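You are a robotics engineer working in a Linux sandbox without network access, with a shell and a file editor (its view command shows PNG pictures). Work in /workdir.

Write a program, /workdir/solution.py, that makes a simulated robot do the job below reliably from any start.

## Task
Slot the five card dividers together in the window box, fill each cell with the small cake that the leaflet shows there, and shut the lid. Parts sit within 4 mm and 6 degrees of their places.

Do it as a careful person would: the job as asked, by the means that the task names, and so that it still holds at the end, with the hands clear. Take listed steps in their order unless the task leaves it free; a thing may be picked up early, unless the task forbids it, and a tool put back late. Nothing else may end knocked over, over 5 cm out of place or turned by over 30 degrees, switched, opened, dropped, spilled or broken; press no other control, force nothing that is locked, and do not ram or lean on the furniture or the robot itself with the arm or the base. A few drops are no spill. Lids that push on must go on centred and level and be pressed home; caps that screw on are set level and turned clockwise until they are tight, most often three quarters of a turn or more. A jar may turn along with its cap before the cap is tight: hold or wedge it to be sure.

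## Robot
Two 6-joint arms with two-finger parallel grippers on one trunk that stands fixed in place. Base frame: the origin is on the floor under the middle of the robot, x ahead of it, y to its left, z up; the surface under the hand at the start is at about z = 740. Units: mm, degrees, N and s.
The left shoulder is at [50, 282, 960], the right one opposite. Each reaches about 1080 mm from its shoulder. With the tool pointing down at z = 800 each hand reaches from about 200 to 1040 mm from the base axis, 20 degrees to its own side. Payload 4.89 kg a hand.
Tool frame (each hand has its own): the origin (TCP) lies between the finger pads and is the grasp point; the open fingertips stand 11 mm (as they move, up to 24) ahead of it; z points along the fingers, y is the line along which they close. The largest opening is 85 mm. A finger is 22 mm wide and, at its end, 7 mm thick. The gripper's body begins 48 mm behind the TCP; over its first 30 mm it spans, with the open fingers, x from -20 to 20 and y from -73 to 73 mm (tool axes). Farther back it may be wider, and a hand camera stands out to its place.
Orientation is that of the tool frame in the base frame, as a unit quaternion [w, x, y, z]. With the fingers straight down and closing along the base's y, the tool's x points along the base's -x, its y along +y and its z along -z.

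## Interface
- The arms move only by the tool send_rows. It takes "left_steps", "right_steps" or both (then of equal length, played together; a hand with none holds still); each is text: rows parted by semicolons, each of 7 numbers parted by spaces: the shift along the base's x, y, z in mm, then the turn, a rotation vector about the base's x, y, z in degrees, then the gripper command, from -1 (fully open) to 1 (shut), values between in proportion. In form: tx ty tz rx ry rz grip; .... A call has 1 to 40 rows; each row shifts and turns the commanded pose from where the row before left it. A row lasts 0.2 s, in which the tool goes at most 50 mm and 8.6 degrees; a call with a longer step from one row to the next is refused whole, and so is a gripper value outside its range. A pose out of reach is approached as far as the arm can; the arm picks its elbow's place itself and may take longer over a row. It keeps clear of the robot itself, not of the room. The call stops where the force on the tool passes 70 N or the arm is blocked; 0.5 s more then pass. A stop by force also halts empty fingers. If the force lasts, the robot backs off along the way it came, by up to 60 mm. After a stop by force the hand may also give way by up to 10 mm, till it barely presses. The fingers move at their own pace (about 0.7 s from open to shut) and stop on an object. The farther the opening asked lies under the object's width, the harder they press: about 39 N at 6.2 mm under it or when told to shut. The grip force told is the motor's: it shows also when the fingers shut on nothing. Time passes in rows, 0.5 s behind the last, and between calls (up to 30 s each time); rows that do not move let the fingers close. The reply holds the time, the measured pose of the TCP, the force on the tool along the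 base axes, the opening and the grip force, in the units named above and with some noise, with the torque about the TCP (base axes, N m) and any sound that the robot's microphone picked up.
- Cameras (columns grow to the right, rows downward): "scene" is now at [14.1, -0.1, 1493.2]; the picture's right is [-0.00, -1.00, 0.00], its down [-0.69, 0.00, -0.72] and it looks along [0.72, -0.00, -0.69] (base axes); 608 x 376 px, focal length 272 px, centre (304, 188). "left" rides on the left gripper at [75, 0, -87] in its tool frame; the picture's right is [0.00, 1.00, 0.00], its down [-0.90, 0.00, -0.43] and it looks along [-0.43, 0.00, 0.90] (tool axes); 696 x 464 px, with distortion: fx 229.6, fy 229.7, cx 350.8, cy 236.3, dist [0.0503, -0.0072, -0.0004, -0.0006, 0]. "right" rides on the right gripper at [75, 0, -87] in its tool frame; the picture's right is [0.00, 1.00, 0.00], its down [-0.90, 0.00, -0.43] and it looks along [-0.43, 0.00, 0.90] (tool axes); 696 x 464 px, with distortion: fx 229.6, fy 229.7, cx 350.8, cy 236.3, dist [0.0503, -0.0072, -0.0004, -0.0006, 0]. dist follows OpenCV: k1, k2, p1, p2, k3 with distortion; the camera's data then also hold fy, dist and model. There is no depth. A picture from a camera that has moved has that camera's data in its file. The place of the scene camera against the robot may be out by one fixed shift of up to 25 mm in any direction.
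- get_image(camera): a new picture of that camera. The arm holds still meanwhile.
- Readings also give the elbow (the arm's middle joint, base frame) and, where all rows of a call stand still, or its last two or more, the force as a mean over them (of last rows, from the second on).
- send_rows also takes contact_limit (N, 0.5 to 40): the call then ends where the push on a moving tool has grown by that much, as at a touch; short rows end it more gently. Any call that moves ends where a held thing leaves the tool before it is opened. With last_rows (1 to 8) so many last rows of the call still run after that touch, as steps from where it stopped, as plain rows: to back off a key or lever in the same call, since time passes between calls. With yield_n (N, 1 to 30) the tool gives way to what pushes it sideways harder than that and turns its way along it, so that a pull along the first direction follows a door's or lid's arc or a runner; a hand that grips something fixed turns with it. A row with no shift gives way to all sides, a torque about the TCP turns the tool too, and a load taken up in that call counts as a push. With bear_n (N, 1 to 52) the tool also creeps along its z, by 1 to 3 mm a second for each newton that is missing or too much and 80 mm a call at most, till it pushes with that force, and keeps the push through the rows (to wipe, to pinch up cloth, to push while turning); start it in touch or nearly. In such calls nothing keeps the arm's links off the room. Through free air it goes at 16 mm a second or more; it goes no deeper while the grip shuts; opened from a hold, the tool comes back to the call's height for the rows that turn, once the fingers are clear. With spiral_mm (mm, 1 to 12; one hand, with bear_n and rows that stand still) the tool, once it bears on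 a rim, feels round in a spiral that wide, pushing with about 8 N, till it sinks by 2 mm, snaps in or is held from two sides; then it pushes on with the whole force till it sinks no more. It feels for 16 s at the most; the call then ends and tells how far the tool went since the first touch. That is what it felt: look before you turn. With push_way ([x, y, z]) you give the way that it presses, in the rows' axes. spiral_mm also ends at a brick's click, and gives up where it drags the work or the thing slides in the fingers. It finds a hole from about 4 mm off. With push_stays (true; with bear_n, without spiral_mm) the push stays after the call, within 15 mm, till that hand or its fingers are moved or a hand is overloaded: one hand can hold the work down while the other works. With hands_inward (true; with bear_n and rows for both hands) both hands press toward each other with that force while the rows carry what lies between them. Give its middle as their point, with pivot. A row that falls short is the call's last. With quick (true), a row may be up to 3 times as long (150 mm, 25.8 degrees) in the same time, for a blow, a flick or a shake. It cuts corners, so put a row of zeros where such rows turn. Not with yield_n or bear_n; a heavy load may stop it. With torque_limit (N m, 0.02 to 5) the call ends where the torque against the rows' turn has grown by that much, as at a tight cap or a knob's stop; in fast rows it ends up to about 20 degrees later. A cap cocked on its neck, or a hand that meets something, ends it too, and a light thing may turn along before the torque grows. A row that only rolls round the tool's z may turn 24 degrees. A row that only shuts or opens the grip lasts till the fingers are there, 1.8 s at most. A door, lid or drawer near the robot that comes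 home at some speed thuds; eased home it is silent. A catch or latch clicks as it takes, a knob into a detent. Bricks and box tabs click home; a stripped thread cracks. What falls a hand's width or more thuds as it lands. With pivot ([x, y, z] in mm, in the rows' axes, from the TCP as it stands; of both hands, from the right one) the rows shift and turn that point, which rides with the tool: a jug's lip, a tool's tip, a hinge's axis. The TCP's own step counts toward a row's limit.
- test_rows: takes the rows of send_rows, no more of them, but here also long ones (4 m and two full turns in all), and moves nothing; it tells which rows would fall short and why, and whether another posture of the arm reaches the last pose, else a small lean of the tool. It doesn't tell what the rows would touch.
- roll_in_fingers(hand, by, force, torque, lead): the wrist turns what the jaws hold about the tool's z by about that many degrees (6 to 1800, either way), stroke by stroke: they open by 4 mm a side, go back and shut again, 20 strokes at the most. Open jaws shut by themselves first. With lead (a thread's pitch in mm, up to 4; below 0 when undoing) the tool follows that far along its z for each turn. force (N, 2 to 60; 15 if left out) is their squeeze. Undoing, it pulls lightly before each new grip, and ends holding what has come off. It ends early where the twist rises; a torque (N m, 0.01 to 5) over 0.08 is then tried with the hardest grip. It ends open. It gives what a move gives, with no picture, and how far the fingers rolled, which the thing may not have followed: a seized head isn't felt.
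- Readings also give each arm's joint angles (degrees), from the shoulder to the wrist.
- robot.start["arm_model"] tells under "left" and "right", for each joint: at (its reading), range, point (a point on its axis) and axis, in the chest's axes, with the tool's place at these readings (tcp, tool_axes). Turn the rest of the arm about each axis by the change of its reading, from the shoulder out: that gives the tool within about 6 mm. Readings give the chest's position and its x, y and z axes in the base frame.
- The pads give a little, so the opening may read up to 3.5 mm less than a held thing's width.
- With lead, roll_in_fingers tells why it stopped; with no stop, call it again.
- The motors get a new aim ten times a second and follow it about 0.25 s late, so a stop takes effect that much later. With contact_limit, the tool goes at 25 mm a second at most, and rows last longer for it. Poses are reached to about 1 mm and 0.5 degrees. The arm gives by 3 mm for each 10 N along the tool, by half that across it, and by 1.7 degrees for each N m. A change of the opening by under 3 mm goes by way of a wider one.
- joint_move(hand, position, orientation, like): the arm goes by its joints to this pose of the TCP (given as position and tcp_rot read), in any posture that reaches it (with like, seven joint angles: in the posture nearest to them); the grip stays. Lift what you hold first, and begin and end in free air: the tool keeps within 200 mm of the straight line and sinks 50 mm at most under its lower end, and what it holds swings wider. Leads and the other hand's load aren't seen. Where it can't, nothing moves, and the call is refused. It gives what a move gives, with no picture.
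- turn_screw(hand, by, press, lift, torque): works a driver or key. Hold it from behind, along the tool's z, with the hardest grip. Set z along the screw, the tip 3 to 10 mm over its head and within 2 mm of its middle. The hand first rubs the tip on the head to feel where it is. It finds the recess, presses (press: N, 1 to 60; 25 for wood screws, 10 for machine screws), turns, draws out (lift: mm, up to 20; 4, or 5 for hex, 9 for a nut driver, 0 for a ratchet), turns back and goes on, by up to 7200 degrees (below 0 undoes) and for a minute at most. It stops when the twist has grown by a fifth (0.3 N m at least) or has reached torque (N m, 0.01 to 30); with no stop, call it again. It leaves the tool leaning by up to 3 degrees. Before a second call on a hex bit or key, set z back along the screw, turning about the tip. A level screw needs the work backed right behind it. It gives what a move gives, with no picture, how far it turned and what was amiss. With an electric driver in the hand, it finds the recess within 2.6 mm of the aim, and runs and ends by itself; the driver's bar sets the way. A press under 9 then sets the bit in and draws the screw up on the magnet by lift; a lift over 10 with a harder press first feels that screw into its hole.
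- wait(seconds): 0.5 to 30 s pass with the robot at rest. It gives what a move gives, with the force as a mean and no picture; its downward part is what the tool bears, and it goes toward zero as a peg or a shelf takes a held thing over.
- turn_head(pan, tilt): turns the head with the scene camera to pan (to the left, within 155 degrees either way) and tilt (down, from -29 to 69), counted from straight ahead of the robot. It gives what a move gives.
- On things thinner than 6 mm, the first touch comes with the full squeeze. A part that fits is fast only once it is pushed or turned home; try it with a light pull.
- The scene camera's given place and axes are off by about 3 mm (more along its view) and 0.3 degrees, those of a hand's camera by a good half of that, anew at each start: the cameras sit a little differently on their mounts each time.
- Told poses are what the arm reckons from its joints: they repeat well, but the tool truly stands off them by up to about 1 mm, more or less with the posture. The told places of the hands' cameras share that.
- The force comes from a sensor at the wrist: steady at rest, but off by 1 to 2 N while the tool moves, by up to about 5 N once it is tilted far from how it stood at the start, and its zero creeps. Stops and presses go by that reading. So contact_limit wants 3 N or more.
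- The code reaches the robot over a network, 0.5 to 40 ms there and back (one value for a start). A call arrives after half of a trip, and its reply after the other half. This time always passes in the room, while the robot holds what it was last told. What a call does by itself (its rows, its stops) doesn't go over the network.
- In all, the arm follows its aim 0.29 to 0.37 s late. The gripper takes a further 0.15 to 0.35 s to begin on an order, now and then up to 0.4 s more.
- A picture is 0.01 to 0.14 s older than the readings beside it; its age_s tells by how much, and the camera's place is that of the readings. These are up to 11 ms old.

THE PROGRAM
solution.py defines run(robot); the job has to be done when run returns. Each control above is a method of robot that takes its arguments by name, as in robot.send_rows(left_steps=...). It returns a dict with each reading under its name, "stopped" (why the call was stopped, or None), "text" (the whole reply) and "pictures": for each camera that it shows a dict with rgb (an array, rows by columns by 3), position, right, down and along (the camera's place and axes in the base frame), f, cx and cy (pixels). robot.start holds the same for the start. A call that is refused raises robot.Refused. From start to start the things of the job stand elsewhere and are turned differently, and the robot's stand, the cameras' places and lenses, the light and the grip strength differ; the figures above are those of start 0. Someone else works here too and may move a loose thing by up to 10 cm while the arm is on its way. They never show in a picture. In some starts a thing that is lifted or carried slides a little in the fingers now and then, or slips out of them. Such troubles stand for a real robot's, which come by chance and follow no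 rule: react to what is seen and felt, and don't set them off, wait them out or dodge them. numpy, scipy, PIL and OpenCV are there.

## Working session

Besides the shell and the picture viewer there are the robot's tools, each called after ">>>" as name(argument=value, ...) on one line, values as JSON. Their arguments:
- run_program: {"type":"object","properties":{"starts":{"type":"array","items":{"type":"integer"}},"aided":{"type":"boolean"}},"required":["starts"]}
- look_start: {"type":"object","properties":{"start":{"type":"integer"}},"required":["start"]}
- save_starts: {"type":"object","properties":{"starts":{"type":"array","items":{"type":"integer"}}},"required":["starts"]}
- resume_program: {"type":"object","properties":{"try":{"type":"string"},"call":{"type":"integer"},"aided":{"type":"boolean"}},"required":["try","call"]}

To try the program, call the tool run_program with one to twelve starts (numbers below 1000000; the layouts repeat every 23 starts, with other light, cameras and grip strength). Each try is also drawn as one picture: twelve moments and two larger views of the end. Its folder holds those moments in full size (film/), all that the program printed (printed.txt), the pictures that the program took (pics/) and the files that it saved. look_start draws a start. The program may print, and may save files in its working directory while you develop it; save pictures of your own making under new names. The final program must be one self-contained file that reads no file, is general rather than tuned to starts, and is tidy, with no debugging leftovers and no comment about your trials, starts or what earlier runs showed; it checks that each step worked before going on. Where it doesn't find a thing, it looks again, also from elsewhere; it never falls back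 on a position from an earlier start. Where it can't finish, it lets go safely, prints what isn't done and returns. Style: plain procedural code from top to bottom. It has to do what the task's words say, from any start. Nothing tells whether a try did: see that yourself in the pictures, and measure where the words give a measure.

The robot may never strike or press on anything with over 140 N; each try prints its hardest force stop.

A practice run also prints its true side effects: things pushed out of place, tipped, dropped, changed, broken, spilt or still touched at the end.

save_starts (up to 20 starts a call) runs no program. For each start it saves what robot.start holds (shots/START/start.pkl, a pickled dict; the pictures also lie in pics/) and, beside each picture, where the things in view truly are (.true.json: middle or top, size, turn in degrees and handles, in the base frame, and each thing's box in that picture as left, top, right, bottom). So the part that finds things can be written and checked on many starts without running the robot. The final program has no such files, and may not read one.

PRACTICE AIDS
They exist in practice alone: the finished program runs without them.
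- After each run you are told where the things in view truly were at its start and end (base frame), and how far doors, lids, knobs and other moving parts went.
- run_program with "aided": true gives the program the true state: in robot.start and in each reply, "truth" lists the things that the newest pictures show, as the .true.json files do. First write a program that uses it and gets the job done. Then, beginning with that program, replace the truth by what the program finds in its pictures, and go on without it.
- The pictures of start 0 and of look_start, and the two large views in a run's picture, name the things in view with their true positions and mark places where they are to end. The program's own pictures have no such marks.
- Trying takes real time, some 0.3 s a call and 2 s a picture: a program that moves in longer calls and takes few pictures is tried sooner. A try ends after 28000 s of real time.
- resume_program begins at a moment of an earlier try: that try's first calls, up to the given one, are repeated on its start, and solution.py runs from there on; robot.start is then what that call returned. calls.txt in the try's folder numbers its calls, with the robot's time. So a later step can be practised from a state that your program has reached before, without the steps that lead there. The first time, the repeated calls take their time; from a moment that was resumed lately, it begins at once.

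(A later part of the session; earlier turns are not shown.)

```bash
cd /workdir; sed -n 1,560p solution.py
```

```text
"""Packs a window box: slots in five card dividers, sets ten small cakes as the leaflet shows, shuts the lid.

Lengths are in mm, angles in degrees, all in the robot's base frame unless said otherwise.
A tool pose is (x, y, z, yaw, pitch): the fingers always close along a level line, yaw turns the tool about the
vertical, and pitch leans it about the closing line (0 is straight down, positive points it away from its camera).
The box frame has x along the box, y toward the hinge and z up from the table's base frame zero.
"""
import cv2
import numpy as np
from scipy import ndimage, optimize, sparse, spatial
from scipy.spatial.transform import Rotation

TABLE_Z = 740.0
BOARD_Z = TABLE_Z + 12.0
FLOOR_Z = BOARD_Z + 2.5
RIM_Z = BOARD_Z + 46.0
BOARD_HALF = np.array([160.0, 360.0])
BOX_X, BOX_Y, WALL = 152.5, 63.5, 2.5
LID_LENGTH, LID_SKIRT, LID_OPEN = 131.0, 19.0, 127.0
LONG_CARD, SHORT_CARD, CARD_HEIGHT, CARD_THICK = 298.0, 120.0, 28.0, 3.0
SLOTS = (-90.0, -30.0, 30.0, 90.0)
CAKE_HEIGHT, CAKE_RADIUS = 38.0, 21.5
KINDS = ("steamed", "sesame", "coconut", "chocolate", "yam")
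SIDE = {"left": 1.0, "right": -1.0}
OTHER = {"left": "right", "right": "left"}
UP = np.array([0.0, 0.0, 1.0])
RING = np.stack([np.cos(np.arange(24) * np.pi / 12), np.sin(np.arange(24) * np.pi / 12), np.zeros(24)], 1)

state = {}


class Trouble(Exception):
    """A step did not work."""


# ---------------------------------------------------------------- geometry

def turn_z(angle):
    c, s = np.cos(np.radians(angle)), np.sin(np.radians(angle))
    return np.array([[c, -s, 0.0], [s, c, 0.0], [0.0, 0.0, 1.0]])


def heading(angle):
    return turn_z(angle)[:, 0]


def wrap(angle):
    return (angle + 180.0) % 360.0 - 180.0


def to_world(frame, points):
    """Points of a level frame (x, y, yaw) in the base frame."""
    return np.asarray(points, float) @ turn_z(frame[2]).T + [frame[0], frame[1], 0.0]


def to_frame(frame, points):
    return (np.asarray(points, float) - [frame[0], frame[1], 0.0]) @ turn_z(frame[2])


def into_frames(frames, points):
    """The x and y of points (columns) in each of many level frames (rows)."""
    offset = np.asarray(points, float)[None, :, :2] - frames[:, None, :2]
    c, s = np.cos(np.radians(frames[:, 2:])), np.sin(np.radians(frames[:, 2:]))
    return np.stack([c * offset[..., 0] + s * offset[..., 1], c * offset[..., 1] - s * offset[..., 0]], -1)


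def out_of_frames(frames, points):
    """The base frame's x and y of points (columns) that are given in each of many level frames (rows)."""
    x, y = np.asarray(points, float).T[:2]
    c, s = np.cos(np.radians(frames[:, 2:])), np.sin(np.radians(frames[:, 2:]))
    return np.stack([frames[:, :1] + c * x - s * y, frames[:, 1:2] + s * x + c * y], -1)


def outside(points, low, high):
    """How far level points lie outside a rectangle; negative inside it."""
    beyond = np.maximum(np.subtract(low, points), np.subtract(points, high))
    return np.linalg.norm(np.maximum(beyond, 0.0), axis=-1) + np.minimum(beyond.max(-1), 0.0)


def combinations(*choices):
    """Every way to take one of each, as rows."""
    return np.stack(np.meshgrid(*choices, indexing="ij"), -1).reshape(-1, len(choices)).astype(float)


def tool_axes(poses):
    """Rotation matrices, whose columns are the tool's axes, of one tool pose or of many."""
    yaw, pitch = np.radians(np.asarray(poses)[..., 3]), np.radians(np.asarray(poses)[..., 4])
    cy, sy, cp, sp = np.cos(yaw), np.sin(yaw), np.cos(pitch), np.sin(pitch)
    x = np.stack([-cy * cp, -sy * cp, -sp], -1)
    y = np.stack([-sy, cy, 0.0 * cy], -1)
    z = np.stack([cy * sp, sy * sp, -cp], -1)
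    return np.stack([x, y, z], -1)


def raised(pose, height):
    return np.asarray(pose, float) + [0.0, 0.0, height, 0.0, 0.0]


def backed(pose, distance):
    """The pose drawn back along the fingers."""
    pose = np.array(pose, float)
    pose[..., :3] -= tool_axes(pose)[..., 2] * distance
    return pose


def between(waypoints, step=12.0, turn=5.0):
    """Poses along straight lines through the waypoints, the first one included."""
    poses = [np.array(waypoints[:1], float)]
    for a, b in zip(waypoints[:-1], waypoints[1:]):
        change = np.asarray(b, float) - a
        count = int(max(1, np.ceil(np.linalg.norm(change[:3]) / step), np.ceil(np.linalg.norm(change[3:]) / turn)))
        poses.append(a + change * np.linspace(0, 1, count + 1)[1:, None])
    return np.vstack(poses)


# ---------------------------------------------------------------- the arms' reach

SHOULDER_X, SHOULDER_Y, SHOULDER_Z = 60.0, 420.0, 960.0
UPPER_ARM, FOREARM, WRIST_ASIDE, WRIST_LINK, WRIST_TO_TCP = 425.0, 392.0, 134.0, 100.0, 242.0


def arm_shape(hand, poses):
    """How the arm stands at tool poses: spare reach, wrist roll, nearness to a straight wrist, joint places."""
    poses = np.atleast_2d(poses)
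    axes = tool_axes(poses)
    shoulder = np.array([SHOULDER_X, SIDE[hand] * SHOULDER_Y, SHOULDER_Z])
    wrist = poses[:, :3] - WRIST_TO_TCP * axes[:, :, 2]
    away = wrist - shoulder
    radius = np.maximum(np.hypot(away[:, 0], away[:, 1]), WRIST_ASIDE + 1.0)
    swing = np.arctan2(away[:, 1], away[:, 0]) + SIDE[hand] * np.arcsin(WRIST_ASIDE / radius)
    outward = np.stack([np.cos(swing), np.sin(swing), 0.0 * swing], -1)
    across = np.stack([-np.sin(swing), np.cos(swing), 0.0 * swing], -1)
    link = np.cross(axes[:, :, 2], across)
    bend = np.linalg.norm(link, axis=1)
    link /= np.maximum(bend, 1e-6)[:, None]
    inner = wrist - WRIST_LINK * link
    forearm_end = inner + SIDE[hand] * (WRIST_ASIDE - 7.0) * across
    out, up = ((inner - shoulder) * outward).sum(1), inner[:, 2] - SHOULDER_Z
    span = np.hypot(out, up)
    cosine = np.clip((UPPER_ARM ** 2 + span ** 2 - FOREARM ** 2) / (2 * UPPER_ARM * span), -1, 1)
    rise = np.arctan2(up, out) + np.arccos(cosine)
    elbow = shoulder + UPPER_ARM * (np.cos(rise)[:, None] * outward + np.sin(rise)[:, None] * [0, 0, 1.0])
    roll = np.degrees(np.arctan2((axes[:, :, 1] * -link).sum(1), -(axes[:, :, 0] * link).sum(1)))
    roll += 360.0 * np.round((poses[:, 3] - np.degrees(swing) - roll) / 360.0)
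    return {"spare": UPPER_ARM + FOREARM - span, "span": span, "roll": roll, "bend": bend, "elbow": elbow,
            "link_out": (link * outward).sum(1), "wrist": wrist, "inner": inner, "forearm_end": forearm_end}


def reachable(hand, poses, spare=6.0):
    shape = arm_shape(hand, poses)
    return ((shape["spare"] > spare) & (shape["span"] > 260.0) & (abs(shape["roll"]) < 166.0)
            & (shape["bend"] > 0.45) & (shape["link_out"] > -0.2))


# ---------------------------------------------------------------- clearance

def tip_lead(width):
    """How far the fingertips stand ahead of the TCP at this opening."""
    return np.sqrt(57.0 ** 2 - (width / 2 - 6.0) ** 2) - 33.0


def hand_balls(width):
    """The hand as balls (x, y, z, radius) in the tool frame."""
    tip, half, balls = tip_lead(width), width / 2, []
    for side in (-1, 1):
        for x in (-7.7, 0.0, 7.7):
            balls += [(x, side * (half + 3.2), tip - back, 3.5) for back in (3.2, 10, 18, 26, 34)]
        for x in (-2.5, 2.5):
            balls += [(x, side * (half + 6), tip - back, 6) for back in (11, 20, 29, 37)]
        for x in (-6.0, 6.0):
            balls += [(x, side * (half + 18), tip - 54, 14), (x, side * (0.5 * half + 36), tip / 2 - 64, 15)]
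        balls += [(0, side * 52, -80, 21), (0, side * 22, -69, 21)]
    balls += [(0, 0, z, 42) for z in (-110, -145, -180)] + [(-42, 0, -105, 24), (48, 0, -115, 22)]
    balls += [(88, y, z, 24) for y in (-10, 10) for z in (-82, -116)]
    return np.array(balls, float)


def block(frame, middle, half, lean=0.0):
    """An obstacle: a cuboid given in a level frame and leaned about that frame's x."""
    axes = turn_z(frame[2]) @ Rotation.from_euler("x", -lean, degrees=True).as_matrix()
    return to_world(frame, middle), axes, np.array(half, float)


def lid_point(x, along, above, angle):
    """A point of the lid in the box frame: so far from the hinge along the lid and so far outside its top."""
    x, along, above, c, s = np.broadcast_arrays(x, along, above, np.cos(np.radians(angle)), np.sin(np.radians(angle)))
    return np.stack([x, BOX_Y - along * c + above * s, RIM_Z + 1.0 + along * s + above * c], -1)


def lid_blocks(box, angle):
    middle, side = LID_LENGTH / 2, LID_SKIRT / 2
    return [block(box, lid_point(0, middle, 0, angle), (BOX_X + 4, middle, 2), angle),
            block(box, lid_point(0, LID_LENGTH - 1, 1 - side, angle), (BOX_X + 4, 2, side + 1), angle),
            block(box, lid_point(BOX_X + 2, middle, 1 - side, angle), (2, middle, side + 1), angle),
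            block(box, lid_point(-BOX_X - 2, middle, 1 - side, angle), (2, middle, side + 1), angle)]


def wall_blocks(box):
    return [block(box, middle, half) for side in (-1, 1) for middle, half in (
        ((0, side * (BOX_Y - WALL / 2), RIM_Z - 23), (BOX_X, WALL / 2, 23)),
        ((side * (BOX_X - WALL / 2), 0, RIM_Z - 23), (WALL / 2, BOX_Y, 23)))]


def seat(card, box):
    """The frame of a card that sits in the box."""
    return np.array([*to_world(box, (card["slot"], 0, 0))[:2], box[2] + (90.0 if card["length"] == SHORT_CARD else 0)])


def cakes_at(*places):
    return [cake for cake in state["cakes"] if cake["where"] in places]


def cards_at(*places):
    return [card for card in state["cards"] if card["where"] in places]


def cake_blocks(cake, half):
    return [block((*cake["middle"][:2], yaw), (0, 0, cake["middle"][2]), (half, half, half + 2)) for yaw in (0.0, 45.0)]


def box_blocks():
    """The walls of the box and the cards in it."""
    return wall_blocks(state["box"]) + [block(seat(card, state["box"]) + card["off"], (0, 0, FLOOR_Z + 14),
                                              (card["length"] / 2, 1.5, 14)) for card in cards_at("box")]


def room_blocks():
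    """The robot's own base, the leaflet and the wall behind the table, and the wall on its left with the door's lever.

    The table stands in that corner, so the walls are reckoned from the board, and kept wide of until it is found.
    """
    corner = (*state["board"][:2], 0.0) if "board" in state else (780.0, -80.0, 0.0)
    return [block(np.zeros(3), (0, 0, 480), (320, 600, 480)), block(corner, (665, 0, 900), (300, 900, 400)),
            block(corner, (-200, 875, 1000), (900, 200, 700)), block(corner, (-300, 660, 1045), (85, 58, 30))]


def obstacles(skip=(), box=None):
    """All that is known to stand on the table, but for the things in skip ("box", "lid", "table" or records)."""
    def kept(thing):
        return not any(thing is other or (isinstance(thing, str) and thing == other) for other in skip)

    blocks = []
    box = state.get("box") if box is None else box
    if kept("table"):
        blocks += room_blocks() + [block(np.zeros(3), (1100, 0, TABLE_Z - 50), (560, 900, 50))]
        if "board" in state:
            blocks.append(block(state["board"], (0, 0, TABLE_Z), (*BOARD_HALF, BOARD_Z - TABLE_Z)))
    if box is not None and kept("box"):
        blocks.append(block(box, (0, 0, RIM_Z - 23), (BOX_X, BOX_Y, 23)))
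    if box is not None and kept("lid"):
        blocks += lid_blocks(box, state["lid"])
    for card in state["cards"]:
        if kept(card) and card["where"] in ("rack", "lost"):
            blocks.append(block(card["frame"], (0, 0, BOARD_Z + 14), (card["length"] / 2, 3, 14)))
        if kept("table"):
            blocks.append(block(card["rack"], (0, 0, BOARD_Z + 5), (card["length"] / 2, 8, 5)))
    for cake in filter(kept, cakes_at("table", "astray")):
        blocks += cake_blocks(cake, 19.0)
    return blocks


def gaps(points, radii, blocks):
    """Least distance from balls (rows: poses, columns: balls) to the obstacles, for each row."""
    least = np.full(points.shape[0], 1e3)
    low, high = points.min((0, 1)) - 110.0, points.max((0, 1)) + 110.0
    for middle, axes, half in blocks:
        extent = abs(axes) @ half
        if np.any(middle + extent < low) or np.any(middle - extent > high):
            continue
        beyond = abs((points - middle) @ axes) - half
        distance = np.linalg.norm(np.maximum(beyond, 0), axis=-1) + np.minimum(beyond.max(-1), 0)
        least = np.minimum(least, (distance - radii).min(1))
    return least


def clearance(hand, poses, width, blocks, load=None):
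    """Room between the obstacles and the hand, its load (balls in the tool frame) and the wrist, at each pose."""
    poses = np.atleast_2d(poses)
    balls = hand_balls(width) if load is None else np.vstack([hand_balls(width), load])
    points = poses[:, None, :3] + balls[:, :3] @ tool_axes(poses).transpose(0, 2, 1)
    shape = arm_shape(hand, poses)
    wrist, inner, end, elbow = (shape[name] for name in ("wrist", "inner", "forearm_end", "elbow"))
    arm = np.stack([wrist, 1.25 * wrist - 0.25 * inner, inner, (inner + end) / 2, end,
                    *(end + part * (elbow - end) for part in (0.15, 0.3, 0.5, 1.0))], 1)
    radii = np.append(balls[:, 3], [62, 50, 66, 50, 66, 54, 50, 50, 70])
    return gaps(np.concatenate([points, arm], 1), radii, blocks)


def room_along(hand, paths, widths, blocks):
    """The least clearance along each path (rows: paths, columns: poses); -1000 where the arm does not reach."""
    paths = np.asarray(paths, float)
    room = np.full(len(paths), -1e3)
    rows = np.flatnonzero(reachable(hand, paths.reshape(-1, 5), 8.0).reshape(paths.shape[:2]).all(1))
    room[rows] = 1e3
    for column, width in enumerate(np.broadcast_to(widths, paths.shape[1])):
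        rows = rows[room[rows] > 0.0]
        if len(rows):
            room[rows] = np.minimum(room[rows], clearance(hand, paths[rows, column], width, blocks))
    return room


# ---------------------------------------------------------------- moving

CARRY_GRID, CARRY_MARGIN, CARRY_LEVELS = 20.0, 14.0, np.arange(860.0, 1001.0, 20.0)


def measured(hand):
    """The TCP's place and axes as last read."""
    reading = state["reading"]
    w, x, y, z = reading[hand + "_tcp_rot"]
    return np.array(reading[hand + "_position"], float), Rotation.from_quat([x, y, z, w]).as_matrix()


def take_measured_pose(hand):
    """Notes where the tool stands as the pose from which it goes on, with the yaw that the wrist is wound to."""
    place, axes = measured(hand)
    yaw = np.degrees(np.arctan2(-axes[0, 1], axes[1, 1]))
    pose = np.array([*place, yaw, np.degrees(np.arctan2(axes[:, 2] @ heading(yaw), -axes[2, 2]))])
    pose[3] -= 360.0 * round(arm_shape(hand, pose)["roll"][0] / 360.0)
    state["pose"][hand] = pose


def begin(robot):
    state.clear()
    state.update(robot=robot, reading=robot.start, pose={}, width={}, load={}, held={}, mount={}, white={},
                 lid=LID_OPEN, cards=[], cakes=[], kinds=[])
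    for hand in SIDE:
        state["width"][hand] = 85.0
        state["load"][hand] = state["held"][hand] = None
        state["mount"][hand] = np.zeros(3)
        take_measured_pose(hand)


def send(hand, steps, **options):
    """Plays rows of shifts and turns with the hand's opening. Returns why the robot stopped short, or None."""
    command = float(np.clip(1.0 - state["width"][hand] / 42.5, -1.0, 1.0))
    rows = "; ".join(" ".join("%.4f" % value for value in (*step, command)) for step in steps)
    state["reading"] = state["robot"].send_rows(**{hand + "_steps": rows}, **options)
    return state["reading"]["stopped"]


def rest(hand):
    """Lets a moment pass and reads the hand anew. Returns why the robot stopped short, or None."""
    return send(hand, np.zeros((1, 6)))


def grip_force(hand):
    return state["reading"][hand + "_grip_force"]


def opening(hand):
    return state["reading"][hand + "_gripper_width"]


def holds(hand):
    """Whether the fingers feel a thing. A cake is held so gently that it takes several readings to tell."""
    excess = min(grip_force(hand), 0.8) - 0.22
    for _ in range(8):
        if abs(excess) > 0.7:
            break
        rest(hand)
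        excess += min(grip_force(hand), 0.8) - 0.22
    return excess > 0.0 and opening(hand) > 1.2


def play_rows(hand, poses, **options):
    """One row for each of up to 40 poses. Returns why the robot stopped short, or None."""
    (place, axes), steps = measured(hand), []
    for pose in poses:
        steps.append([*(pose[:3] - place), *Rotation.from_matrix(tool_axes(pose) @ axes.T).as_rotvec(degrees=True)])
        place, axes = pose[:3], tool_axes(pose)
    stop = send(hand, steps, **options)
    state["pose"][hand] = np.array(poses[-1], float)
    if np.linalg.norm(measured(hand)[0] - place) > 7.0 or np.linalg.norm(measured(hand)[1] - axes) > 0.04:
        stop = stop or "it fell short"
    if stop:
        take_measured_pose(hand)
    return stop


def play(hand, poses, **options):
    """Goes through the poses, and on after an alarm of a lost load that is still felt. Returns why it did not."""
    poses, alarms = np.asarray(poses, float), 0
    while len(poses):
        stop = play_rows(hand, poses[:40], **options)
        if not stop:
            poses = poses[40:]
        elif "left the tool" in stop and alarms < 4 and holds(hand):
            away = np.linalg.norm((poses[:40] - state["pose"][hand]) * (1, 1, 1, 6, 6), axis=1)
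            poses, alarms = poses[away.argmin():], alarms + 1
        else:
            return stop
    return None


def glide(hand, waypoints, step=40.0, turn=6.5):
    """Goes through the waypoints on straight lines; a stop on the way is trouble."""
    poses = between([state["pose"][hand], *waypoints], step, turn)[1:]
    stop = play(hand, poses)
    if stop:
        raise Trouble("the %s hand was stopped: %s" % (hand, stop))


def feel(hand, goal, limit, step=2.0):
    """Creeps to the goal or to a touch. Tells whether it touched."""
    return play(hand, between([state["pose"][hand], goal], step, 1.0)[1:], contact_limit=limit) is not None


def set_opening(hand, width):
    """Moves the fingers and waits till they rest."""
    calm, needed = 0, 2 if width < state["width"][hand] else 1
    state["width"][hand] = width
    for _ in range(8):
        stop = rest(hand)
        calm = calm + 1 if not stop and (abs(opening(hand) - width) < 1.6 or grip_force(hand) > 0.6) else 0
        if calm == needed:
            break


def within_reach(hand, pose, spare=15.0):
    """The pose, drawn toward the shoulder as far as the arm needs."""
    pose = np.array(pose, float)
    inward = np.array([SHOULDER_X, SIDE[hand] * SHOULDER_Y]) - pose[:2]
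    for _ in range(4):
        pose[:2] += inward / np.linalg.norm(inward) * max(0.0, spare - arm_shape(hand, pose)["spare"][0]) * 1.15
    return pose


def near_edge(places):
    """How far places lie within the strip from which a dropped cake could roll over the table's front edge."""
    return np.maximum(state["board"][0] - 70.0 - places[..., 0], 0.0)


def carrying_cost(places):
    """Things are best carried low, and as little as can be over the box, its lid or the table's front edge."""
    over_box = outside(to_frame(state["box"], places)[:, :2], (-BOX_X, -BOX_Y), (BOX_X, 130.0)) < 22.0
    return (1.0 + 8.0 * over_box + 0.075 * near_edge(places)) * (1.0 + (places[:, 2] - CARRY_LEVELS[0]) / 40.0)


def cheapest_chain(places, costs, first, last):
    """The places in a grid, each a neighbour of the one before, that lead from first to last at the least cost."""
    pairs = spatial.KDTree(places).query_pairs(1.8 * CARRY_GRID, output_type="ndarray")
    lengths = np.linalg.norm(places[pairs[:, 0]] - places[pairs[:, 1]], axis=1)
    graph = sparse.csr_matrix((lengths * costs[pairs].mean(1), pairs.T), shape=(len(places),) * 2)
    before, chain = sparse.csgraph.dijkstra(graph, False, last, return_predecessors=True)[1], [first]
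    while chain[-1] != last:
        chain.append(before[chain[-1]])
    return chain


def carrying_route(hand, start, goal, width, blocks, load, ends):
    """Waypoints for a loaded hand, which turns in the first part of its way; ends is the room at start and goal."""
    axes = np.arange(600.0, 1021.0, CARRY_GRID), np.arange(-560.0, 561.0, CARRY_GRID), CARRY_LEVELS
    places = combinations(*axes)
    gone, left = (np.linalg.norm(places[:, :2] - end[:2], axis=1) for end in (start, goal))
    part = np.clip(1.4 * gone / (gone + left + 1.0), 0.0, 1.0)[:, None]
    poses = np.column_stack([places, start[3:] + part * (goal[3:] - start[3:])])
    room, near = np.full(len(poses), -1e3), gone + left < gone[left.argmin()] + 500.0
    for level in CARRY_LEVELS:
        rows = np.flatnonzero(near & (places[:, 2] == level) & reachable(hand, poses, 8.0))
        room[rows] = clearance(hand, poses[rows], width, blocks, load) if len(rows) else 0.0
    lack = np.minimum(CARRY_MARGIN, np.minimum(ends[0] + 0.2 * gone, ends[1] + 0.2 * left)) - room
    costs = carrying_cost(places) + 20.0 * np.clip(lack, 0.0, 50.0)
    first, last = (np.argmin(np.linalg.norm((places - end[:3]) * (1.0, 1.0, 0.2), axis=1) + np.clip(lack, 0.0, 50.0))
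                   for end in (start, goal))
    way, field = poses[cheapest_chain(places, costs, first, last)], costs.reshape([len(axis) for axis in axes])

    def cost_along(waypoints):
        line = between(waypoints * (1, 1, 1, 0, 0), 5.0)[:, :3]
        values = ndimage.map_coordinates(field, (line - places[0]).T / CARRY_GRID, order=1, mode="nearest")
        return np.linalg.norm(np.diff(line, axis=0), axis=1) @ (values[1:] + values[:-1])

    kept = [0]
    while kept[-1] < len(way) - 1:
        kept.append(next(later for later in range(len(way) - 1, kept[-1], -1)
                         if cost_along(way[[kept[-1], later]]) <= 1.03 * cost_along(way[kept[-1]:later + 1])))
    return [*way[kept], goal]


def plan_route(hand, start, goal, width, blocks, load=None):
    """Waypoints from start to goal through free air, as low as is safe; None if there are none."""
    ends, wanted = clearance(hand, [start, goal], width, blocks, load), 24.0 if load is None else CARRY_MARGIN - 4.0

    def spare(waypoints, first, last):
        """The room to spare over a margin that grows from what the two ends have."""
        poses = between(waypoints, 15.0, 6.0)
        if not reachable(hand, poses[1:], 3.0).all():
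            return -1e3
        way = np.append(0.0, np.cumsum(np.linalg.norm(np.diff(poses * [1, 1, 1, 2, 2], axis=0), axis=1)))
        room = clearance(hand, poses, width, blocks, load)
        margin = np.minimum(wanted, np.minimum(first + 0.2 * way, last + 0.2 * (way[-1] - way)))
        return np.min(room - margin) if room.min() > min(5.0, ends.min() - 1.0) else -1e3

    def way_up(pose, room, height):
        rise = max(0.0, height - pose[2])
        tops = [raised(pose, rise), backed(pose, rise / max(0.5, np.cos(np.radians(pose[4]))))]
        tops += [tops[0] + [*(20.0 + 0.4 * rise) * heading(yaw), 0, 0] for yaw in range(0, 360, 45)]
        return best_of([within_reach(hand, top) for top in tops], lambda top: spare([pose, top], room, 24.0))[0]

    def routes():
        if load is not None and np.linalg.norm(goal[:2] - start[:2]) > 50.0 and max(start[2], goal[2]) < 1000.0:
            yield carrying_route(hand, start, goal, width, blocks, load, ends)
        yield [goal]
        for height in (830, 860, 890, 930, 970, 1010, 1060, 1120):
            up, down = way_up(start, ends[0], height), way_up(goal, ends[1], height)
            yield [up, down, goal]
            yield [up, *(within_reach(hand, [*via[:4], 0.0], 40.0) for via in (up, down)), down, goal]

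    route, left = best_of(routes(), lambda route: spare([start, *route], *ends))
    return route if left > -1e3 else None


def best_of(choices, spare):
    """The first choice with next to no lack of room, else the one that lacks least; and its room to spare."""
    best = (None, -1e9)
    for choice in choices:
        best = max(best, (choice, spare(choice)), key=lambda pair: pair[1])
        if best[1] > -2.5:
            break
    return best


def rest_pose(hand):
    return np.array([330.0, SIDE[hand] * 400.0, 1140.0, 0.0, 0.0])


def travel(hand, goal, width=None, skip=(), alone=True):
    """Goes to the goal round all known things, with the other hand out of the way."""
    other = OTHER[hand]
    if alone and np.linalg.norm(state["pose"][other] - rest_pose(other)) > 20.0:
        travel(other, rest_pose(other), alone=False)
    start, goal = state["pose"][hand], np.asarray(goal, float)
    widest = state["width"][hand] if width is None else max(width, state["width"][hand])
    route = plan_route(hand, start, goal, widest, obstacles(skip), state["load"][hand])
    if route is None:
        raise Trouble("the %s hand finds no way to %s" % (hand, np.round(goal)))
    if width is not None:
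        state["width"][hand] = width
    poses, corner = [], start
    for via in route:
        if np.linalg.norm(via - corner) > 0.01:
            poses += [*between([corner, via], 40.0, 6.8)[1:], via]
        corner = via
    stop = play(hand, poses or [goal])
    if stop:
        raise Trouble("the %s hand was stopped: %s" % (hand, stop))
    if np.linalg.norm(measured(hand)[0] - goal[:3]) > 1.5:
        glide(hand, [goal, goal])


# ---------------------------------------------------------------- pictures

def project(view, points):
    """Pixels (column, row) of points; what lies behind the camera or far outside its view goes to (-99, -99)."""
    local = (np.asarray(points, float) - view["place"]) @ view["axes"]
    depth = np.maximum(local[..., 2], 1e-3)
    x, y = local[..., 0] / depth, local[..., 1] / depth
    square = np.minimum(x * x + y * y, 4.0)
    k1, k2, p1, p2, k3 = view["dist"]
    gain = 1.0 + square * (k1 + square * (k2 + square * k3))
```

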